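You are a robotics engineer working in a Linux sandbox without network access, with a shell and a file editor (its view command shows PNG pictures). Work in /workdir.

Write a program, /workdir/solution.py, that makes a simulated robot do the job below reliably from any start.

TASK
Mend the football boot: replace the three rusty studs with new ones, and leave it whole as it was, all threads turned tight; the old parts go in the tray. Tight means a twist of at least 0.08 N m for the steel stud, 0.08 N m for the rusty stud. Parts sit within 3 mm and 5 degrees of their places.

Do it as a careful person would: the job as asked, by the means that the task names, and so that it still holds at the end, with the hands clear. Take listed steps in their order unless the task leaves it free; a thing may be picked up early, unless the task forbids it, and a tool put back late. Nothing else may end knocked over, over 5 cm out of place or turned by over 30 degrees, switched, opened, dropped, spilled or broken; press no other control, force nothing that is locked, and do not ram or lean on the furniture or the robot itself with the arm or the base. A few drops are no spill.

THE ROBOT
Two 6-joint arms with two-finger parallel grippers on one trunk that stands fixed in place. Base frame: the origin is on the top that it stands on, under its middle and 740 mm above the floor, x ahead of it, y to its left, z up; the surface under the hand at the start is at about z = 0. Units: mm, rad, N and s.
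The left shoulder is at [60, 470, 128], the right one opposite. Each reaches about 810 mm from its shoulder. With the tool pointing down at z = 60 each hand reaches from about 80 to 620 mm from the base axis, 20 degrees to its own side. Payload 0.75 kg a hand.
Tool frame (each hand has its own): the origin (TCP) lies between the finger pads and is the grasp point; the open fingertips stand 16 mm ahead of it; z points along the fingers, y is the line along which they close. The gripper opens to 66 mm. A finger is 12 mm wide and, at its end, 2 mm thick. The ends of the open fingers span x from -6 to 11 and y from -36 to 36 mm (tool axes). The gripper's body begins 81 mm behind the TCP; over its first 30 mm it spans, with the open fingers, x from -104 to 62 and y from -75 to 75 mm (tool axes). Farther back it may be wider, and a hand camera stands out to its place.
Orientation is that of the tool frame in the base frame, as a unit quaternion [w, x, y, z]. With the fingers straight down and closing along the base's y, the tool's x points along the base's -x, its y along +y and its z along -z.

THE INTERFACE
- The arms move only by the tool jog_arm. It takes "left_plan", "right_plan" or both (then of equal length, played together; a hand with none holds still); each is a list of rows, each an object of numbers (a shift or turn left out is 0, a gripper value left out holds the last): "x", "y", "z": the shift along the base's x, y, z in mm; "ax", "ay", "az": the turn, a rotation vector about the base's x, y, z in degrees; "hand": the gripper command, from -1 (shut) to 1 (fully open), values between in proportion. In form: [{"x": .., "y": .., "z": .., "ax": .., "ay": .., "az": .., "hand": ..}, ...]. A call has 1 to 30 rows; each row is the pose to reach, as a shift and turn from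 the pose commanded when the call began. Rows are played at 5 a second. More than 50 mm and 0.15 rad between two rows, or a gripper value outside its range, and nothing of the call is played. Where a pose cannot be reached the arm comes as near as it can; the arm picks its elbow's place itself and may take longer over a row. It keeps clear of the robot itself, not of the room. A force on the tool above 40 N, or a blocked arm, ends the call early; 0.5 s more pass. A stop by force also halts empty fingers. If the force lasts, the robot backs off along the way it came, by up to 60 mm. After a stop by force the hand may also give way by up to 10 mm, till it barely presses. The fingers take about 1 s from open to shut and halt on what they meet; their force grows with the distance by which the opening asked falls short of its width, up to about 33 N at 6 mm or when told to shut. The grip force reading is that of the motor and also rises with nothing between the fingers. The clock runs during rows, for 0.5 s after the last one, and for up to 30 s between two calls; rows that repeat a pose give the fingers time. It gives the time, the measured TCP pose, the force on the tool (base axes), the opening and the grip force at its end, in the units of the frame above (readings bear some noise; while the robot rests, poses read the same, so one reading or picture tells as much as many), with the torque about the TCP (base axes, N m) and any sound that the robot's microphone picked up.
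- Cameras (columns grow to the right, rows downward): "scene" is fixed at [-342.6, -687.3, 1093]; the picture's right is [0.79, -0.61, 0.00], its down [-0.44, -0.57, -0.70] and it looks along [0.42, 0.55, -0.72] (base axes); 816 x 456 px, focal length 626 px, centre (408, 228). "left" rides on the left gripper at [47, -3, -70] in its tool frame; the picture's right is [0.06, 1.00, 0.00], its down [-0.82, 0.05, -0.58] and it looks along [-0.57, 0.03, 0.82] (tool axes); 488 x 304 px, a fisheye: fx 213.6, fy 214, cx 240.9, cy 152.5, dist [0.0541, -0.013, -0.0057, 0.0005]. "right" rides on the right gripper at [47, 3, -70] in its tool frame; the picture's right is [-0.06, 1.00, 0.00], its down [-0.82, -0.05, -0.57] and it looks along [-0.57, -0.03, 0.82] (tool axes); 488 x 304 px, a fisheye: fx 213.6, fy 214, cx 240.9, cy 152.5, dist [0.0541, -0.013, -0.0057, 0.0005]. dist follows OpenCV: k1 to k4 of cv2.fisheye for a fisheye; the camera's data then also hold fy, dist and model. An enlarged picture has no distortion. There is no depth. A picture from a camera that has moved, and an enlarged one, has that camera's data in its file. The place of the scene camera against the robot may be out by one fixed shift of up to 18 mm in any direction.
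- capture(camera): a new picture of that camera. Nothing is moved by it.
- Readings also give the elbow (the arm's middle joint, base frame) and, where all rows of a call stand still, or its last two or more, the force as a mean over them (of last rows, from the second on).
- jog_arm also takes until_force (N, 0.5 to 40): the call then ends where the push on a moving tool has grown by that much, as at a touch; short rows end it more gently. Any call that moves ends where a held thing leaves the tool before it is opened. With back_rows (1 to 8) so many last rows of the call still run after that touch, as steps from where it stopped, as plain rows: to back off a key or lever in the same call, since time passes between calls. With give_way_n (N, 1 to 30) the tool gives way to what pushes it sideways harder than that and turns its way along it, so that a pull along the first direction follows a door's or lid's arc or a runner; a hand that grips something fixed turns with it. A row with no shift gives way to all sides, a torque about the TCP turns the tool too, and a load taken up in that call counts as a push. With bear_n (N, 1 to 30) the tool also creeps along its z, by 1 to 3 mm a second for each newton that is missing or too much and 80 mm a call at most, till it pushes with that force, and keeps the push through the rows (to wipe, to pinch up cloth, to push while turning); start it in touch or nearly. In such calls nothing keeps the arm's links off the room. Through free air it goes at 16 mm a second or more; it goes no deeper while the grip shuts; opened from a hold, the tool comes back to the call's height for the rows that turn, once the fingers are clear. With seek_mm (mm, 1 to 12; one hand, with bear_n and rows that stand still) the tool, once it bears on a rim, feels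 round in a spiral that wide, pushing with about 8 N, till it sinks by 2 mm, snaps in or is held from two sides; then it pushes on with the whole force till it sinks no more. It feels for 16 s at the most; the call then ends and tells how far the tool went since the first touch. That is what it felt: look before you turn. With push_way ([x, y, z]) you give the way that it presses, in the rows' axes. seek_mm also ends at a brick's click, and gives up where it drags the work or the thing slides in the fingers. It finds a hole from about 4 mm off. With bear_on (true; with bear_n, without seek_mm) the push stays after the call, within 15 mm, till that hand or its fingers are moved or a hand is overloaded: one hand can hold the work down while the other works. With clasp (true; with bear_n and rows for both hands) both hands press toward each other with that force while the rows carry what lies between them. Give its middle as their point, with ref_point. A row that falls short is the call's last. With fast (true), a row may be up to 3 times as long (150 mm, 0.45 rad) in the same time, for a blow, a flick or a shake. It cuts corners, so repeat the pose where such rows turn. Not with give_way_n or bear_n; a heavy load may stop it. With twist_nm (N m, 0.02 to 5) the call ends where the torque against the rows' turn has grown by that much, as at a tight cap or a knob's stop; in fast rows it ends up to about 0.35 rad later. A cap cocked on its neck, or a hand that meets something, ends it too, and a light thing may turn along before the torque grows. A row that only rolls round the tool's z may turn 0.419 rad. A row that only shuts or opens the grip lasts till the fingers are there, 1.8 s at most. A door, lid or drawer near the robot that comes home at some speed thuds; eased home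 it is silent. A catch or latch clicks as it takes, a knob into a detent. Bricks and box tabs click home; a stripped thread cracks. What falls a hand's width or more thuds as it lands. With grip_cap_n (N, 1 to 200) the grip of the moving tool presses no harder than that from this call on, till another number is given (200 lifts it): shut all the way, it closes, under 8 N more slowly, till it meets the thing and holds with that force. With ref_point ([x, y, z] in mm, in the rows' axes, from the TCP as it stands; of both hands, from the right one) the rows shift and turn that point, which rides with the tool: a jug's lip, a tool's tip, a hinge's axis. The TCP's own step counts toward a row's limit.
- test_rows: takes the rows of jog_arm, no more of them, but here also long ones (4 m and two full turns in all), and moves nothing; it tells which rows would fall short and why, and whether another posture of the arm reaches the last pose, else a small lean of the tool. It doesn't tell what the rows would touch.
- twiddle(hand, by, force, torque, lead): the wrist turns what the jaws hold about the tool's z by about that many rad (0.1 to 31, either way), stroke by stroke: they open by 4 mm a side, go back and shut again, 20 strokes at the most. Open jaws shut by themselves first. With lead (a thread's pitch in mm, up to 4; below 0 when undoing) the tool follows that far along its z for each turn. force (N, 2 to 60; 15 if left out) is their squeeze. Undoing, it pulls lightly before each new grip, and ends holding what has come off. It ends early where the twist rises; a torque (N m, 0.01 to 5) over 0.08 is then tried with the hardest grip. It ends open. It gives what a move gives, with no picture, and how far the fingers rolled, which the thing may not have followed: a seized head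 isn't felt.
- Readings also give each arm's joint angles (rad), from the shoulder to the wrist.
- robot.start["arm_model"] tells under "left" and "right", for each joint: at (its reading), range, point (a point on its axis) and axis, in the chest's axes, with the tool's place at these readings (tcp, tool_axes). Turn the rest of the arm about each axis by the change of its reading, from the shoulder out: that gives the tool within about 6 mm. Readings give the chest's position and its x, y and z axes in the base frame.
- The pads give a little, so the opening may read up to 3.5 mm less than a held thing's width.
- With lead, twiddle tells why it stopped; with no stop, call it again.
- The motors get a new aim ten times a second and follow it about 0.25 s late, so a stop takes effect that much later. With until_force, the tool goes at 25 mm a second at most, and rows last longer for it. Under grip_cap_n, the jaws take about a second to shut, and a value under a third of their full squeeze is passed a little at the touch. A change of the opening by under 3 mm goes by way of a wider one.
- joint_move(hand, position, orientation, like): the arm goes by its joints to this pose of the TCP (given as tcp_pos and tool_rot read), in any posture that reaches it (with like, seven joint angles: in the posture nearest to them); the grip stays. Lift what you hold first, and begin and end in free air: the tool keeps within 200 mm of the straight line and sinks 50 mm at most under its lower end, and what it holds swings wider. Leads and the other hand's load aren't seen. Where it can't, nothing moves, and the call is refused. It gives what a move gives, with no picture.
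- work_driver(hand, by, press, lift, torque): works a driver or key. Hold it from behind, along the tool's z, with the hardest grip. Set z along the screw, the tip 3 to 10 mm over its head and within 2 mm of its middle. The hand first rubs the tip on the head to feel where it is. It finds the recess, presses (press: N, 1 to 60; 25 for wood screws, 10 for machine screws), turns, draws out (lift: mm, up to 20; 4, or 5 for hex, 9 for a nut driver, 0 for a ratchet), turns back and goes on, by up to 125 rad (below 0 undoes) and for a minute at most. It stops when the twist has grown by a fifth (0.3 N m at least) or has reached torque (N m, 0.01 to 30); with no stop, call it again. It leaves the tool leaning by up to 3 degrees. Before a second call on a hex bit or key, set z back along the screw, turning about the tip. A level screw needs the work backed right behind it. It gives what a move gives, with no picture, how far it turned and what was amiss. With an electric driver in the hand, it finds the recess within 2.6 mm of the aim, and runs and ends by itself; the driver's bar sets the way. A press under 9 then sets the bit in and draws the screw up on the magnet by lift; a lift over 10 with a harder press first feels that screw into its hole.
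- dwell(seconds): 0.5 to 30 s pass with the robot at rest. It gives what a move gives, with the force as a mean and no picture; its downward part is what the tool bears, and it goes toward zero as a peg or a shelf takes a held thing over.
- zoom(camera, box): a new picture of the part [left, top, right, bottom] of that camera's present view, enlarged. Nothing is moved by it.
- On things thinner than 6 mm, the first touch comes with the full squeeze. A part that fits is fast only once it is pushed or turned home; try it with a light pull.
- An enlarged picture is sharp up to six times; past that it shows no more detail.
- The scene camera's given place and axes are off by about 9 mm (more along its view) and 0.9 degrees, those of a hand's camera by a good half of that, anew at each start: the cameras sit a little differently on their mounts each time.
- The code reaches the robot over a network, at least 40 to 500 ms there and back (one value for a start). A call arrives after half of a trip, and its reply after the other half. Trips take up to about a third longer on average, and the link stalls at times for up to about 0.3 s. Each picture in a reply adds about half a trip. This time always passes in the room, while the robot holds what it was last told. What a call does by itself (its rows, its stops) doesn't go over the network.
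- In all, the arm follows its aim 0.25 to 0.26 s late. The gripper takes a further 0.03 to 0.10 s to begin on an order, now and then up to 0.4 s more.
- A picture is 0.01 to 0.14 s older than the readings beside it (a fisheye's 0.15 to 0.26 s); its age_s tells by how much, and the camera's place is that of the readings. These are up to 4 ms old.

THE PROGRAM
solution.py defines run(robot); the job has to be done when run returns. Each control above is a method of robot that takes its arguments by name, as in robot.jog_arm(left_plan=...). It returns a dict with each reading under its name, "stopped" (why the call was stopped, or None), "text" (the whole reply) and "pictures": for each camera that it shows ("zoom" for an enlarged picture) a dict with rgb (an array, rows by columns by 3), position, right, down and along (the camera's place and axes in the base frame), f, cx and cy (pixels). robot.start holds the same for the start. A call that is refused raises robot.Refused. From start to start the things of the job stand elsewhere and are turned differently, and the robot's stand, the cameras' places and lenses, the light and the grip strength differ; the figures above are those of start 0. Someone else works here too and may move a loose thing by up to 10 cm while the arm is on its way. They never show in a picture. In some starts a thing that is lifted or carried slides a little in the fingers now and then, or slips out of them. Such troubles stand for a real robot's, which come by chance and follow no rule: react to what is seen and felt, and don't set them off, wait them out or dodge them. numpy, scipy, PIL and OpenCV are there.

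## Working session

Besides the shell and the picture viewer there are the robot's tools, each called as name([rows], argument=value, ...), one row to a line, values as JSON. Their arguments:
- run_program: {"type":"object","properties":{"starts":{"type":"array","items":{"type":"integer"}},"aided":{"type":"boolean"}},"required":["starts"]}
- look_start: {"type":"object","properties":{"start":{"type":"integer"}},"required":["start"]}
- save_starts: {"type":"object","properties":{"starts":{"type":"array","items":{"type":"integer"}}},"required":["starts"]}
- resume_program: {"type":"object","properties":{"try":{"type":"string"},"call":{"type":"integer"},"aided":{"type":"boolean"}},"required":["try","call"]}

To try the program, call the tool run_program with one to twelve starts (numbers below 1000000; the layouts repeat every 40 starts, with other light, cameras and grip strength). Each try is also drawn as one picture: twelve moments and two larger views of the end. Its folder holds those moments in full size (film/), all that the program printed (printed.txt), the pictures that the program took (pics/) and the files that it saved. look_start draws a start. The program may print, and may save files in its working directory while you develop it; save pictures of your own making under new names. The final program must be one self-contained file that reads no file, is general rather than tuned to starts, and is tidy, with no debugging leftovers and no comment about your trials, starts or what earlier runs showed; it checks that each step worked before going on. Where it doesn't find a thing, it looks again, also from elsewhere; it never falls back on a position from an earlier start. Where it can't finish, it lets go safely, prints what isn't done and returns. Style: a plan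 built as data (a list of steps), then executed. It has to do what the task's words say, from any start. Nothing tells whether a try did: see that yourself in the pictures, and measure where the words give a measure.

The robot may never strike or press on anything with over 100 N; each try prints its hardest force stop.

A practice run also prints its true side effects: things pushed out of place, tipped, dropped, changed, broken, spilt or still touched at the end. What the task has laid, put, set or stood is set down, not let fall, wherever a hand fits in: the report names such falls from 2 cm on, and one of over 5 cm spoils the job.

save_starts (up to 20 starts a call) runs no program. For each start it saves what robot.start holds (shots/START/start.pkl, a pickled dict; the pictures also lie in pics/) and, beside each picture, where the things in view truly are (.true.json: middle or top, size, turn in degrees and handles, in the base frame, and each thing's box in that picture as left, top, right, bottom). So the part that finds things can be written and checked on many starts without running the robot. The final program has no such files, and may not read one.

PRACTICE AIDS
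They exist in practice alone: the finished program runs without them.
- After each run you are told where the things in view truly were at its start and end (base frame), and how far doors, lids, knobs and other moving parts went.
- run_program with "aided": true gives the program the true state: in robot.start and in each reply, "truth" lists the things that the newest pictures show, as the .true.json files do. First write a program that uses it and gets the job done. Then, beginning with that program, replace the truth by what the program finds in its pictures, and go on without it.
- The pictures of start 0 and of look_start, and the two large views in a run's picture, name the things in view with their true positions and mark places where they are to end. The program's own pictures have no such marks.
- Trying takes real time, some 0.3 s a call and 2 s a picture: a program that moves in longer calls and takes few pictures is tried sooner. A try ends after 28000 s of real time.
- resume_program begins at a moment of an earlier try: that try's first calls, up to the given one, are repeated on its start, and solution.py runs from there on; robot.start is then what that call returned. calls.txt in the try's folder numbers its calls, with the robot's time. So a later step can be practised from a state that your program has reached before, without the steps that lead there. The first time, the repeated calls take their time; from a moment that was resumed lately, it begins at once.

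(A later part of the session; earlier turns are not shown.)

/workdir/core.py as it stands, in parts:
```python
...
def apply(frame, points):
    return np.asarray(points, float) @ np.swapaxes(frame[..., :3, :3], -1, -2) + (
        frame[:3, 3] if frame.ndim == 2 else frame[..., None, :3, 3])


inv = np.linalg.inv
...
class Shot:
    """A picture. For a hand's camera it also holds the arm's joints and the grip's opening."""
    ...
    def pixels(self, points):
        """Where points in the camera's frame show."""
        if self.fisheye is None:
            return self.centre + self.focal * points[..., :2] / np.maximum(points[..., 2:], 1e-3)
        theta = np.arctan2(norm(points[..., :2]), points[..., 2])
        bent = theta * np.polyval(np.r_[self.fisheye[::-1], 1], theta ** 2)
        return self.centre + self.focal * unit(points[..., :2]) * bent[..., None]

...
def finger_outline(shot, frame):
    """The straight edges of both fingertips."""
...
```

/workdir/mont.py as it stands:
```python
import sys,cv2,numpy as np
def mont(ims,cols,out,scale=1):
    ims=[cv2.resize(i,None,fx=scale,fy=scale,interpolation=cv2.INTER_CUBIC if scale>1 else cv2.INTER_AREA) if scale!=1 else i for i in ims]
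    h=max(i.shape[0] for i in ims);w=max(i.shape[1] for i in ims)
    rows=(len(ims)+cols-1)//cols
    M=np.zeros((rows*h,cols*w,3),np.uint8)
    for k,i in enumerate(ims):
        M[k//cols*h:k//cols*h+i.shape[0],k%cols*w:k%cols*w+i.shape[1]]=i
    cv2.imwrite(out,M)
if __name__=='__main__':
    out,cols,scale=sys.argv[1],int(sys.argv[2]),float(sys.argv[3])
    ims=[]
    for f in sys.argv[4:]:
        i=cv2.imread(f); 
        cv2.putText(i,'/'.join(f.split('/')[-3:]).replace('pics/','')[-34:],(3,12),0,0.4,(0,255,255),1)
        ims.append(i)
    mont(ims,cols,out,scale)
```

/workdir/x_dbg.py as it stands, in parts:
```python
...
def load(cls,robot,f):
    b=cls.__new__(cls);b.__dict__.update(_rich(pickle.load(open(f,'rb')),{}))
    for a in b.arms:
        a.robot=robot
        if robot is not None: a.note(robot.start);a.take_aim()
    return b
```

```bash
cd /workdir; cat k_70_hands.py; cat t25.py; cat st.py; ls runs/045_start151 runs/045_start151/pics | head -60
```

```text
# ---------------------------------------------------------------------------------------------
# Handling studs.
# ---------------------------------------------------------------------------------------------

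class Hands(Lookout):

    def __init__(self, robot):
        super().__init__(robot)
        self.attempt = None     # the arm and the pose of its tool at which the present step grips or lets go

    def shut_on(self, arm, stud):
        arm.grip(0)
        if not arm.holds_stud:
            DBG('at', arm, 'gripped', arm.tool)
            if arm.opening <= STUD_WIDTHS[0]:
                self.lose(stud)
            raise Trouble("the fingers missed the stud")

    def socket_fix(self, arm, socket, bare=False):
        """Where the boot lies by the arm's reckoning, from a look at this socket and its surroundings."""
        shot, boot = self.fix(arm, seat(socket) + rings([[85, 0]], 12))
        if boot is None:
            raise Trouble("the sole was not made out from near")
        if bare and hole_is_covered(shot, boot, socket):
            self.last_seen = apply(boot, seat(socket))
            raise Trouble("something covers the socket")
        return boot

    def see_held(self, arm, pushed=False):
        """Finds how the stud sits in the fingers. It may have slid; it seldom turns there unless it is pushed."""
        shot = arm.look_at(apply(arm.tool, around(apply(arm.hold, STUD_MIDDLE * UP), 22)), 0, hide_load=False)
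        tool, paints, band = arm.tool, Paints(shot, arm.table_tint, 1.5), pose(place=apply(arm.hold, STUD_BAND * UP))

        def find(slants, leeway):
            guesses = [tool @ band @ pose(turn([0, slant, 0])) @ inv(band) @ arm.hold for slant in slants]
            return find_stud(shot, paints.rust if arm.stud.rusty else paints.grey, guesses, 5, tool[:3, :3],
                             (3, 0.5, 3, 0.2, leeway, 0.2), None)

        sure, frame = find([0], 0.2)
        if pushed or sure < CLEAR:
            other = find(range(-45, 46, 5), 6)
            sure, frame = other if other[0] > sure + (0 if pushed else 0.06) else (sure, frame)
        DBG('held', arm, shot, sure, frame)
        if sure < 0.55:
            raise Trouble("the stud in the fingers was not made out")
        arm.hold = inv(tool) @ frame

    def see_loose(self, arm, stud):
        """The frame of a stud that the open fingers are about to take, by the arm's reckoning."""
        if stud.socket is not None:
            return self.room.standing_in(stud.socket, boot=self.socket_fix(arm, stud.socket))
        place, middle, axis = stud.middle, pose(place=stud.middle), stud.frame[:3, 2]
        guesses = [middle @ pose(turn([0, 0, yaw])) @ inv(middle) @ stud.frame for yaw in range(-20, 21, 10)]
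        sure, frame = self.close_look(arm, place, stud.rusty, 12, guesses, None)
        if sure < CLEAR:
            guesses = all_restings(np.r_[place[:2], self.room.level(place)])
            other = self.close_look(arm, place, stud.rusty, 12, guesses, None)
            sure, frame = other if other[0] > sure + 0.06 else (sure, frame)
        if sure < SURE - 0.08:
            self.lose(stud)
            raise Trouble("a stud is not where it was")
        stud.frame = frame
        if angle(axis, frame[:3, 2]) > 35 or abs(angle(axis, UP) - angle(frame[:3, 2], UP)) > 15:
            self.attempt = None
            raise Trouble("a stud lies otherwise than it seemed")
        return frame

    def lose(self, stud):
        if stud in self.room.studs:
            self.room.studs.remove(stud)
        self.last_seen = stud.middle

    def lift_off(self, arm, stud, frame):
        """Tries the gripped stud with a light pull, and lifts it if it is free."""
        low = arm.tool
        arm.slide(shifted(low, 9 * UP), 3)
        DBG('at', arm, 'pulled', low)
        if arm.tool[2, 3] < low[2, 3] + 2.5 or not arm.holds_stud:
            arm.take_aim()
            return False
        self.room.studs.remove(stud)
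        arm.stud, arm.hold = stud, inv(low) @ frame
        stud.socket, stud.threaded = None, False
        arm.slide(shifted(low, HOVER * UP), 10)
        self.see_held(arm)
        return True

    def let_go(self, arm):
        """Opens the fingers without pushing the stud aside, and draws them back."""
        arm.take_aim()
        arm.grip(OPENING)
        arm.stud = arm.hold = None
        DBG('at', arm, 'released', arm.tool)
        arm.slide(backed_off(arm.tool), 10)

    def come_to_grip(self, arm, stud, tool, opening):
        """Sets the open fingers about a loose stud. Returns its frame by the arm's reckoning."""
        if stud not in self.room.studs:
            raise Trouble("a stud is not where it was")
        hold = inv(tool) @ stud.frame
        self.attempt = arm, tool
        arm.grip(opening)
        self.travel(arm, arm.joints_for(backed_off(tool)))
        tool = lined_up(tool, hold, self.see_loose(arm, stud))
        arm.slide(backed_off(tool, 22), 10)
        frame = self.see_loose(arm, stud)
        arm.ease_in(lined_up(tool, hold, frame))
        return frame

    def pick(self, arm, stud, slant):
        """Picks a loose stud off the table or out of a socket."""
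        tool = cheapest(*reaches(self.room, arm, stud.frame, hold_at(slant)[None], stud))
        frame = self.come_to_grip(arm, stud, tool, OPENING)
        self.shut_on(arm, stud)
        if not self.lift_off(arm, stud, frame):
            stud.threaded = stud.socket is not None
            raise Trouble("the stud did not come along")

    def drag(self, arm, stud, tool, move):
        """Pinches a stud that has no room for a good grip, and drags it into the open."""
        self.come_to_grip(arm, stud, tool, PINCH_OPENING)
        self.room.shunned.append(self.attempt)     # should the stud stay behind, the next pinch is another one
        self.lose(stud)
        low = arm.tool
        try:
            arm.grip(0, grip_cap_n=10)
            DBG('at', arm, 'pinched', low)
            if arm.opening > 4:
                self.last_seen = self.last_seen + move[:3]
                arm.slide(shifted(low, DRAG_HEIGHT * UP), 3)
                arm.slide(shifted(moved_by(low, move), DRAG_HEIGHT * UP), 5, until_force=15)
                DBG('at', arm, 'dragged', moved_by(low, move))
                arm.slide(shifted(arm.tool, (low[2, 3] - arm.tool[2, 3]) * UP), 3)
        finally:
            arm.take_aim()
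            arm.grip(PINCH_OPENING, grip_cap_n=200)
        arm.slide(backed_off(arm.tool), 10)

    def stands_fast(self, arm):
        """Whether the held stud stays put when it is pushed down and to three sides."""
        middle, places = arm.tool, []
        for push in rings([[4, -3]], 3):
            arm.slide(shifted(middle, push))
            places.append((arm.tool @ arm.hold)[:3, 3])
            if norm(np.ptp(places, axis=0)) > 1.8:
                break
        DBG('yield', arm, np.ptp(places, axis=0))
        return norm(np.ptp(places, axis=0)) <= 1.8

    def put_in(self, arm, socket):
        """Stands the held stud in a socket, on the start of its thread."""
        room, stud = self.room, arm.stud
        tool = cheapest(*reaches(room, arm, room.standing_in(socket), arm.hold[None]))
        self.attempt = arm, tool
        self.travel(arm, arm.joints_for(shifted(tool, HOVER * UP)))
        for attempt in range(4):
            for height in (14, 4):
                self.see_held(arm, attempt > 0 and height > 4)
                place = room.standing_in(socket, boot=self.socket_fix(arm, socket, height > 4))
                tool = lined_up(arm.tool, arm.hold, shifted(place, height * UP))
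                arm.slide(tool, 0.6 * height)
            arm.settle(tool, 1.0, 4, arm.hold[:3, 3])
            DBG('at', arm, 'above', tool)
            arm.slide(shifted(tool, -6.5 * UP), 1.2)
            DBG('at', arm, 'pressed', shifted(tool, -4 * UP))
            fast = self.stands_fast(arm)
            off = apply(inv(place), (arm.tool @ arm.hold)[:3, 3])
            DBG('off', arm, off)
            if fast and norm(off[:2]) < 4:
                stud.frame, stud.socket = room.standing_in(socket), socket
                room.studs.append(stud)
                return self.let_go(arm)
            arm.take_aim()
            arm.slide(shifted(arm.tool, HOVER * UP), 10)
        raise Trouble("the stud does not find the hole")

    def come_to_lay(self, arm, places, most_tilt=180.0):
        """Carries the held stud to just above the best of these places; returns the tool's pose with the stud down."""
        self.see_held(arm)
        tool = cheapest(*layings(self.room, arm, arm.hold, places, most_tilt))
        self.attempt = arm, tool
        self.travel(arm, arm.joints_for(shifted(tool, HOVER * UP)))
        return tool

    def set_down(self, arm, tool):
        """Lowers the held stud till it touches, lets go and looks where it has come to rest."""
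        arm.slide(shifted(tool, 10 * UP), 10)
        for _ in range(3):
            arm.slide(shifted(tool, -8 * UP), 3, until_force=4)
            DBG('at', arm, 'laid', tool)
            if arm.tool[2, 3] < tool[2, 3] + 6:
                break
        self.last_seen, self.attempt = (arm.tool @ arm.hold)[:3, 3], None
        self.let_go(arm)
        self.look_down_at(arm, self.last_seen, 260)

    def lay_in_tray(self, arm):
        room, before = self.room, self.seen_in_tray
        self.look_down_at(arm, room.tray[:3, 3], 330)
        tool = self.come_to_lay(arm, apply(room.tray, TRAY_PLACES))
        if not self.tray_is_there(arm):
            self.last_seen, room.tray, self.sureness["tray"] = room.tray[:3, 3], None, 0.0
            raise Trouble("the tray is not where it was")
        self.set_down(arm, tool)
        if self.seen_in_tray <= before:
            raise Trouble("the stud does not show in the tray")

    def lay_aside(self, arm):
        """Sets the held stud down on an open part of the table, and not upside down, to be gripped anew."""
        places = np.array([[x, -arm.chain.sign * y, 0] for x in range(120, 421, 50) for y in range(0, 401, 50)], float)
        self.set_down(arm, self.come_to_lay(arm, places[self.room.distance(places + STUD_MIDDLE * UP) > 45], 135))

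    def come_to_turn(self, arm, socket, last_joint):
        """Sets the open fingers about a socket's stud, from straight above."""
        room = self.room
        tool = turning_pose(arm, room.standing_in(socket, 0), last_joint)
        self.attempt = arm, tool
        arm.grip(OPENING)
        self.travel(arm, arm.joints_for(backed_off(tool)))
        tool = turning_pose(arm, room.standing_in(socket, 0, self.socket_fix(arm, socket)), last_joint)
        arm.slide(backed_off(tool, 22))
        arm.ease_in(tool)
        return tool

    def unscrew(self, arm, socket):
        """Turns a stud out and lifts it off."""
        stud = self.room.stud_in(socket)
        tool = self.come_to_turn(arm, socket, arm.chain.sign * STROKE / 2)
        sure_strokes, stud.tight = 6 * stud.tight, False
        for stroke in range(12):
            self.shut_on(arm, stud)
            arm.roll(-STROKE)
            if stroke >= sure_strokes and self.lift_off(arm, stud, lined_under(arm.tool, tool)):
                return
            arm.grip(OPENING)
            arm.roll(STROKE)
            arm.settle(tool, 1.5)
        raise Trouble("the stud does not come out")

    def height_of(self, arm, socket):
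        """How far a stud stands out of its socket, as seen from near."""
        home = self.room.standing_in(socket, 0, self.socket_fix(arm, socket))
        shot = arm.look_at(apply(home, around(STUD_MIDDLE * UP, 24)), 0)
        fits = [fit_stud(shot, shifted(home, height * UP), np.eye(3), (0.2, 0.2, 2, 0.1, 0.1, 0.1), with_shank=False)
                for height in (0, 2.5, 5)]
        frame, share = max(fits, key=lambda fit: fit[1])
        DBG('stud', arm, shot, share, frame)
        DBG('height', arm, apply(inv(home), frame[:3, 3]))
        return apply(inv(home), frame[:3, 3])[2] if share > 0.5 else np.nan

    def screw_in(self, arm, socket):
        """Turns a stud home and tight."""
        stud, start = self.room.stud_in(socket), -arm.chain.sign * STROKE / 2
        tool = self.come_to_turn(arm, socket, start)
        stud.threaded, seated = True, False
        for _ in range(14):
            self.shut_on(arm, stud)
            if seated:
                arm.roll(1.0, 0.1)
            else:
                arm.slide(shifted(arm.tool, -2 * UP))
                stopped = not arm.roll(STROKE, twist_nm=0.15)
            twist = -arm.moment @ arm.tool[:3, 2]
            DBG('rolled', arm, tool, twist)
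            arm.take_aim()
            arm.grip(OPENING)
            if seated and twist > 0.13:
                break
            seated = not seated and (stopped or twist > 0.12)
            arm.roll(arm.chain.sign * (start - arm.joints[5]))
            arm.settle(tool, 1.5)
        else:
            raise Trouble("the stud does not get tight")
        arm.slide(backed_off(arm.tool), 10)
        if not self.height_of(arm, socket) < 1.5:
            raise Trouble("the stud is not home")
        stud.tight, stud.frame = True, self.room.standing_in(socket, 0)


def lined_under(tool, turning):
    """The frame of a stud that stands loose in its socket under the turning tool."""
    return pose(place=np.r_[apply(tool, [0, 0, TIP])[:2], turning[2, 3] - TIP - TURNING_HEIGHT + THREAD_LENGTH])
from st import *
for d in sorted(glob.glob('runs/04[0-9]_start*')):
    fs=sorted(glob.glob(d+'/s[0-9]*.pkl'),key=lambda f:int(f.split('/s')[-1][:-4]))
    if not fs: continue
    st=pickle.load(open(fs[0],'rb'))
    print(d[5:],*[np.r_[(a['mount']@inv(a['given_mount']))[:3,3],turn_of((a['mount']@inv(a['given_mount']))[:3,:3])].round(1) for a in st['arms']])
from sv import *
import core
exec(open('x_dbg.py').read().replace("_log=open('log.txt','w')","_log=None"),core.__dict__)
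def state(run,n): return core.load(Job,None,f'runs/{run}/s{n}.pkl')
def shots(run): return {n:(k,shot(d),e) for n,k,d,e in pickle.load(open(f'runs/{run}/shots.pkl','rb'))}
runs/045_start151:
calls.txt
d
film
film.png
log.txt
pics
printed.txt
s113.pkl
s126.pkl
s138.pkl
s149.pkl
s205.pkl
s225.pkl
s240.pkl
s254.pkl
s265.pkl
s276.pkl
s288.pkl
s300.pkl
s317.pkl
s362.pkl
s378.pkl
s392.pkl
s406.pkl
s417.pkl
s436.pkl
s447.pkl
s461.pkl
s471.pkl
s484.pkl
s494.pkl
s505.pkl
s515.pkl
s526.pkl
s536.pkl
s556.pkl
s569.pkl
s581.pkl
s603.pkl
s615.pkl
s626.pkl
s639.pkl
s660.pkl
s671.pkl
s687.pkl
s699.pkl
s70.pkl
s711.pkl
s727.pkl
s91.pkl
shots.pkl
slid.pkl
solution.py

runs/045_start151/pics:
000_left.json
000_left.png
000_right.json
000_right.png
```

```bash
cd /workdir; python3 t25.py; ls runs/045_start151/pics | head -30; head -20 runs/045_start151/calls.txt | cut -c1-200; cat sv.py; cat x_dbg.py | head -120
```

```text
040_start60 [  8.7   2.  -10.4  -0.1   0.3  -0.3] [ 10.7   2.4 -17.    0.1   0.3  -0.5]
040_start61 [-1.   3.4  1.2 -0.4 -0.  -0.2] [ 4.   1.1 -3.2 -0.3  0.1  0.4]
040_start62 [-8.6 -2.5  5.6 -0.2 -0.2 -0.5] [-2.6  2.2 -3.7 -0.2  0.1  0.2]
040_start63 [-0.   2.5  0.8 -0.4 -0.2 -0.1] [-0.3  1.  -0.2  0.2  0.1  0.2]
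040_start64 [-5.9 -2.3  1.5  0.  -0.3 -0.1] [ 0.  -2.3 -5.2  0.2 -0.1  0.2]
040_start65 [-7.3  4.9  4.3 -0.2 -0.  -0.1] [ 1.  -1.6 -6.1  0.5  0.1  0.2]
040_start66 [ 2.7  7.1 -4.6 -0.7  0.  -0.2] [ 3.  -0.9 -2.3  0.4  0.1 -0.1]
040_start75 [-7.2 -3.4  8.9  0.  -0.4 -0.2] [ 1.1  1.4  3.  -0.  -0.1 -0.1]
041_start80 [-1.9 -1.8  3.7 -0.  -0.2  0.6] [-10.4  -0.1   3.1  -0.1  -0.2  -0.2]
041_start81 [-4.6 -5.9 -1.3  0.  -0.3  0.6] [-4.5  1.6  1.4  0.2 -0.1  0. ]
041_start82 [-3.5  7.3 -0.9 -0.6 -0.1  0.2] [ 4.5 -0.7 -9.7  0.1  0.2  0.2]
041_start83 [ 0.4 -1.9 -2.5 -0.1  0.1  0. ] [-0.1  1.6  2.   0.   0.1 -0.1]
041_start84 [-2.5 -0.7  4.  -0.2 -0.2 -0.1] [-4.7 -3.   2.1  0.2 -0.1 -0. ]
041_start85 [ 3.3 -2.3  0.6 -0.1  0.1 -0. ] [-7.1  1.5  2.6 -0.2 -0.4  0.2]
041_start86 [ 6.3 -5.7 -7.1  0.2  0.1  0.1] [  5.6  -2.4 -10.6   0.3   0.1   0.1]
041_start87 [-5.2 -2.5  4.6 -0.  -0.3  0.2] [ 0.7  2.1  0.6 -0.2 -0.1  0. ]
041_start88 [-0.5  1.8  0.6 -0.2 -0.1 -0.3] [-0.5  5.8 -5.9 -0.4 -0.2 -0.3]
041_start89 [ 0.9 -2.5 -2.2 -0.3 -0.1  0.3] [ 5.  -1.7 -1.5  0.3  0.2  0.2]
041_start90 [-0.2  1.1  4.5 -0.2  0.1 -0.2] [-0.   2.7 -6.4 -0.1  0.  -0.2]
041_start91 [-2.1 -5.2  6.9  0.4 -0.1 -0. ] [-0.3  2.4 -2.6  0.1 -0.  -0.4]
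042_start82 [-3.5  7.3 -0.9 -0.6 -0.1  0.2] [ 4.5 -0.7 -9.7  0.1  0.2  0.2]
043_start103 [ 1.7 -3.9 -5.3  0.4  0.1 -0. ] [  0.6  -1.6 -10.9   0.3   0.    0.6]
043_start97 [-1.  -4.2  4.7  0.2 -0.2  0.2] [-0.1  6.5 -0.5 -0.3 -0.1 -0.6]
044_start107 [-4.6 -3.3 -4.2  0.5 -0.2 -0.5] [-2.7  1.9  4.4  0.2 -0.2 -0.4]
044_start108 [ 1.8 -0.3 -1.7  0.1 -0.  -0.5] [ 0.6 -2.1  1.   0.5  0.  -0.2]
044_start109 [-10.4   1.9   2.4   0.2  -0.1   0.3] [-1.5  2.  -8.7  0.   0.  -0.2]
044_start110 [-3.2 -1.3 -0.5 -0.4 -0.1  0.4] [ 5.3 -1.1 -4.8 -0.2  0.2  0.6]
044_start137 [ 6.3  4.6 -5.3 -0.3  0.3 -0.1] [-3.1 -0.1 -3.7 -0.   0.1  0. ]
044_start92 [-4.1  2.7  2.4 -0.3 -0.1 -0.3] [-3.5  2.9 -2.8 -0.  -0.2  0.2]
044_start93 [ 2.3 -2.2  1.   0.2  0.1 -0.1] [  0.8  -5.8 -10.2   0.1   0.2   0.6]
044_start94 [ 7.   1.  -4.4 -0.3  0.3  0.1] [ 3.1 -2.9 -8.4  0.2  0.3  0.4]
044_start95 [ 0.1  5.1  0.8 -0.8 -0.2  0. ] [10.6 -2.3 -9.9  0.4  0.2 -0.1]
044_start96 [ 0.8 -3.  -0.1 -0.2  0.1  0.1] [ 1.7  6.8  3.5 -0.1 -0.  -0.5]
044_start98 [-1.6 -1.7 -8.   0.1  0.2  0.1] [-11.3  -0.5   3.8  -0.4  -0.1  -0.2]
044_start99 [-3.2 -1.   8.6  0.1 -0.2 -0.5] [  8.4   2.1 -11.6   0.2   0.2  -0.3]
045_start100 [-6.1 -0.8  1.8  0.3 -0.3 -0.6] [ 11.3  -5.8 -11.6   0.4   0.1  -0.1]
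045_start112 [ 3.8  5.4 -6.6 -0.7  0.2  0.4] [ 0.8 -3.7 -6.   0.9  0.1 -0.2]
045_start113 [-2.4  0.5  4.2 -0.4 -0.3 -0.1] [-0.2 -2.5 -0.8  0.3 -0.1  0.2]
045_start114 [ 2.4  2.7  1.  -0.2  0.  -0.5] [ 2.1 -3.1 -0.9  0.3 -0.2  0.3]
045_start116 [-5.2 -3.7 -3.1  0.  -0.4  0.4] [-5.5 -3.4  0.8  0.2 -0.1 -0.1]
045_start117 [-4.5 -2.6 -1.6  0.4 -0.1 -0. ] [ 6.1 -4.7 -7.2  0.4  0.3  0. ]
045_start118 [ 2.6 -0.7  5.5 -0.1  0.2  0.1] [ 0.9 -0.5  4.   0.1 -0.  -0. ]
045_start119 [-0.7  2.5  1.8 -0.5 -0.  -0.3] [ 1.8 -4.1 -3.4  0.5  0.   0.3]
045_start122 [ 1.7 -5.8 -3.9  0.2  0.1  0.2] [  2.3  -0.7 -12.5   0.5   0.1  -0.1]
045_start151 [-2.5 -2.2 -7.1  0.1  0.  -0. ] [ 8.3  3.8 -9.3 -0.4  0.1  1. ]
000_left.json
000_left.png
000_right.json
000_right.png
000_scene.json
000_scene.png
009_zoom.json
009_zoom.png
011_zoom.json
011_zoom.png
016_zoom.json
016_zoom.png
020_zoom.json
020_zoom.png
025_zoom.json
025_zoom.png
029_zoom.json
029_zoom.png
033_zoom.json
033_zoom.png
038_zoom.json
038_zoom.png
042_zoom.json
042_zoom.png
046_zoom.json
046_zoom.png
049_zoom.json
049_zoom.png
053_zoom.json
053_zoom.png
1 0.8 s joint_move
2 1.6 s jog_arm
3 2.4 s jog_arm
4 3.2 s joint_move
5 4.0 s jog_arm
6 5.9 s jog_arm
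7 7.0 s dwell
8 7.1 s zoom
9 8.8 s dwell
10 8.9 s zoom
11 14.3 s jog_arm
12 17.1 s jog_arm
13 18.2 s dwell
14 18.3 s zoom
15 20.3 s jog_arm
16 21.4 s dwell
17 21.5 s zoom
18 27.0 s jog_arm
19 29.6 s jog_arm
20 30.7 s dwell
import pickle,glob,numpy as np,cv2,re
from core import *
from mont import mont
np.set_printoptions(precision=2,suppress=True,linewidth=200)
def shot(d):
    s=Shot.__new__(Shot);s.__dict__.update(d)
    if s.rgb.ndim<3: s.rgb=cv2.imdecode(s.rgb,1);s.hidden=cv2.imdecode(s.hidden,0)
    return s
def data(pat='runs/02[12]_start*'):
    D={}
    for d in sorted(glob.glob(pat)):
        try: out,boot,arms=pickle.load(open(d+'/out.pkl','rb'))
        except Exception as e: continue
        D[int(d.split('start')[1])]=dict(boot=boot,arms=arms,wide=[(shot(o[2]),o[3],o[1]) for o in out if o[0]=='wide'],near=[(shot(o[2]),o[3]) for o in out if o[0]=='near'])
    return D
def draw_stud(im,sh,F,k=1,org=(0,0),col=(0,255,255)):
    for pts,_,_ in stud_outline(sh,inv(sh.camera)@F):
        for p in (sh.project(apply(F,pts))-org)*k: cv2.circle(im,(int(p[0]),int(p[1])),0,col,-1)
def crop(sh,c,mm=25,size=150):
    p=sh.project(np.array(c,float));r=mm*sh.focal[0]/apply(inv(sh.camera),c)[2];k=size/2/r;org=p-r
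    M=np.array([[k,0,-org[0]*k+(k-1)/2],[0,k,-org[1]*k+(k-1)/2]]);return cv2.warpAffine(sh.rgb[...,::-1].copy(),M,(size,size),flags=cv2.INTER_CUBIC),k,org

import pickle,os,time,traceback
np.set_printoptions(precision=1,suppress=True,linewidth=220)
_log=open('log.txt','w');_print=print;_n=[0];_shots=[];_slid=[]
def P(*a): _print(*a,file=_log,flush=True)
class Spy:
    def __init__(s,robot): s._r=robot;s.start=robot.start;s.Refused=robot.Refused;s.n=0;s.truth=[];s.time=0
    def __getattr__(s,k):
        f=getattr(s._r,k)
        def g(**kw):
            r=f(**kw);s.n+=1;s.truth=r.get('truth',s.truth);s.time=r.get('time',s.time)
            ex=[l for l in r['text'].split('\n') if l and not l.startswith(('left','right','chest','time','truth','stops so far'))]
            ex=[e[:150] for e in ex if e!=r.get('stopped')];st=r.get('stopped') or ''
            if k!='zoom' and (ex or st and 'as was asked' not in st and 'amount asked' not in st): P('   !',s.n,k,st[:170],ex)
            return r
        return g
def near_truth(arm,p,r=45):
    return [(t['name'][0],t['centre'],t['yaw'],t['tilt']) for t in arm.robot.truth if 'stud' in t['name'] and norm(np.array(t['centre'])-p)<r]
def keep(kind,im):
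    _n[0]+=1;os.makedirs('d',exist_ok=True);cv2.imwrite('d/%03d_%s.jpg'%(_n[0],kind),im,[1,92]);return _n[0]
def dots(im,shot,frame,edges,k):
    for pts,_,_ in edges:
        for p in shot.pixels(apply(frame,pts)):
            if shot.sees(p): cv2.circle(im,(int(p[0]*k),int(p[1]*k)),0,(0,255,255) if k==1 else (0,0,255),-1)
def slant_of(hold): return np.degrees(np.arctan2(-hold[..., 0, 2], -hold[..., 2, 2]))
def DBG(kind,arm,*a):
    if kind=='note': arm.force=np.array(a[0][arm.name+'_wrist_force']);return
    head='%d t%.0f %s %s'%(arm.robot.n,arm.robot.time,arm.name[0],kind)
    if kind=='fix':
        shot,seen,share,cov,tight,room=a;f=inv(seen@arm.mount);im=shot.rgb[...,::-1].copy()
        dots(im,shot,f,boot_outline(shot,f,tight,room.bare_sockets() if room.studs else ()),1);n=keep(kind,im)
        P(head,'#%d'%n,'%.2f'%share,pose_gap(arm.tool,room.boot@seen),np.sqrt(np.diag(cov)).round(2).tolist())
        _shots.append((n,kind,slim(shot),dict(seen=seen,tool=arm.tool,mount=arm.mount,boot=room.boot,hold=arm.hold,tight=tight,bare=room.bare_sockets(),truth=arm.robot.truth)))
    elif kind in('stud','held'):
        shot,sure,frame=a;f=inv(shot.camera)@frame;im=shot.rgb[...,::-1].copy();dots(im,shot,f,stud_outline(shot,f),1);n=keep(kind,im);m=apply(frame,[0,0,13]);h=inv(arm.tool)@frame
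        P(head,'#%d'%n,'%.2f'%sure,m,'tilt %.1f'%angle(frame[:3,2],UP),*(['band',apply(h,[0,0,10.5]),'slant %.1f side %.1f'%(slant_of(h),np.degrees(h[1,2]))] if kind=='held' else []),near_truth(arm,m,25))
        _shots.append((n,kind,slim(shot),dict(frame=frame,tool=arm.tool,mount=arm.mount,hold=arm.hold,truth=arm.robot.truth)))
    elif kind=='at':
        tag,tool=a;T=arm.tool;p=pose(place=[0,0,TIP])
        P(head,tag,pose_gap(tool@p,T@p)[:3],'q7 %.2f w %.1f'%(arm.joints[5],arm.opening),'F',arm.force,'Mz %.2f'%(arm.moment@T[:3,2]),near_truth(arm,apply(T,[0,0,TIP]),30))
    elif kind=='wide':
        shot,room=a;n=keep(kind,shot.rgb[...,::-1]);P(head,'#%d'%n);_shots.append((n,kind,slim(shot),dict(tray=room.tray,boot=room.boot,truth=arm.robot.truth,hold=arm.hold)))
    elif kind=='step':
        b,verb,args=a;P('=====',head,stepname((verb,*args)))
        if b.room.surveyed and verb not in('park','back_out'): save(b,'s%d'%arm.robot.n)
    elif kind=='rolled':
        if abs(a[1])>.09 or abs(arm.joints[5])<2.7: DBG('at',arm,'rolled',a[0])
    elif kind=='sliding': arm.was=(arm.at_rest,a[1],list(a[2]))
    elif kind=='slid': _slid.append((arm.robot.n,arm.name,*arm.was,arm.stopped,a[1],pose_gap(a[0],arm.tool),arm.joints,arm.force))
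    elif kind=='lag':
        if not arm.stopped and (norm(a[0][:3])>14 or norm(a[0][3:])>6) or arm.stopped=='it fell short': P(head,a[0],arm.stopped)
    elif kind=='TROUBLE':
        P(head,a[0])
        if not isinstance(a[0],Trouble): P(traceback.format_exc());_print('BUG')
    elif kind=='plan': P(head,'; '.join(stepname(x) for x in a[0]))
    else: P(head,*a)
def stepname(st): return ' '.join((a.name[0] if isinstance(a,Arm) else str(a.middle.round()) if isinstance(a,Stud) else 'T%s'%a[:3,2].round(1) if np.ndim(a)==2 else str(a)) for a in st)
def slim(shot):
    d=dict(shot.__dict__);d['rgb']=cv2.imencode('.png',shot.rgb)[1];d['hidden']=cv2.imencode('.png',shot.hidden)[1];return d
def dump(): pickle.dump(_slid,open('slid.pkl','wb'));pickle.dump(_shots,open('shots.pkl','wb'))
def save(b,tag):
    st=dict(b.__dict__);keepers=[(a,a.robot) for a in b.arms]
    for a in b.arms: a.robot=None
    open(tag+'.pkl','wb').write(pickle.dumps(_plain(st)))
    for a,r in keepers: a.robot=r
def _plain(o,memo=None):
    memo={} if memo is None else memo
    if id(o) in memo: return memo[id(o)]
    if type(o).__name__ in('Arm','Room','Stud','Shot','Kinematics'):
        d=memo[id(o)]={'__c':type(o).__name__};d.update({k:_plain(v,memo) for k,v in o.__dict__.items()});return d
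    if isinstance(o,dict): return {k:_plain(v,memo) for k,v in o.items()}
    if isinstance(o,(list,tuple)): return type(o)(_plain(v,memo) for v in o)
    return o
def _rich(o,memo):
    if id(o) in memo: return memo[id(o)]
    if isinstance(o,dict) and '__c' in o:
        c=globals()[o['__c']];x=memo[id(o)]=c.__new__(c);x.__dict__.update({k:_rich(v,memo) for k,v in o.items() if k!='__c'});return x
    if isinstance(o,dict): return {k:_rich(v,memo) for k,v in o.items()}
    if isinstance(o,(list,tuple)): return type(o)(_rich(v,memo) for v in o)
    return o
def load(cls,robot,f):
    b=cls.__new__(cls);b.__dict__.update(_rich(pickle.load(open(f,'rb')),{}))
    for a in b.arms:
        a.robot=robot
        if robot is not None: a.note(robot.start);a.take_aim()
    return b
```

```bash
cd /workdir; cat runs/045_start151/pics/011_zoom.json; cat > t26.py <<'E'
from st import *
import json,sys
def calib_shots(d):
    out=[]
    for f in sorted(glob.glob(d+'/pics/*_zoom.json'))[:2]:
        j=json.load(open(f));j['rgb']=cv2.imread(f[:-4]+'png')[...,::-1].copy();out.append(Shot(j,None,66.0))
    return out
def first_state(d):
    fs=sorted(glob.glob(d+'/s[0-9]*.pkl'),key=lambda f:int(f.split('/s')[-1][:-4]))
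    return pickle.load(open(fs[0],'rb')) if fs else None
if __name__=='__main__':
  ims=[]
  for run in sys.argv[1:]:
    d='runs/'+run;st=first_state(d)
    for sh,a in zip(calib_shots(d),st['arms']):
        im=cv2.resize(sh.rgb[...,::-1],None,fx=1.6,fy=1.6,interpolation=cv2.INTER_CUBIC);fr=inv(a['mount'])
        for pts,_,_ in finger_outline(sh,fr):
            for p in sh.pixels(apply(fr,pts))*1.6: cv2.circle(im,(int(p[0]),int(p[1])),1,(0,0,255),-1)
        ims.append(im)
  cv2.imwrite('m.png',np.vstack([np.hstack(ims[i:i+2]) for i in range(0,len(ims),2)]))
E
python3 t26.py 045_start151 040_start60
```

```text
{"position": [248.2, 467.1, 381.2], "right": [-0.0585, 0.9983, -0.0011], "down": [0.8162, 0.0484, 0.5757], "along": [0.5747, 0.0327, -0.8177], "f": 396.7, "cx": 241.0, "cy": 250.0, "age_s": 0.18}
```

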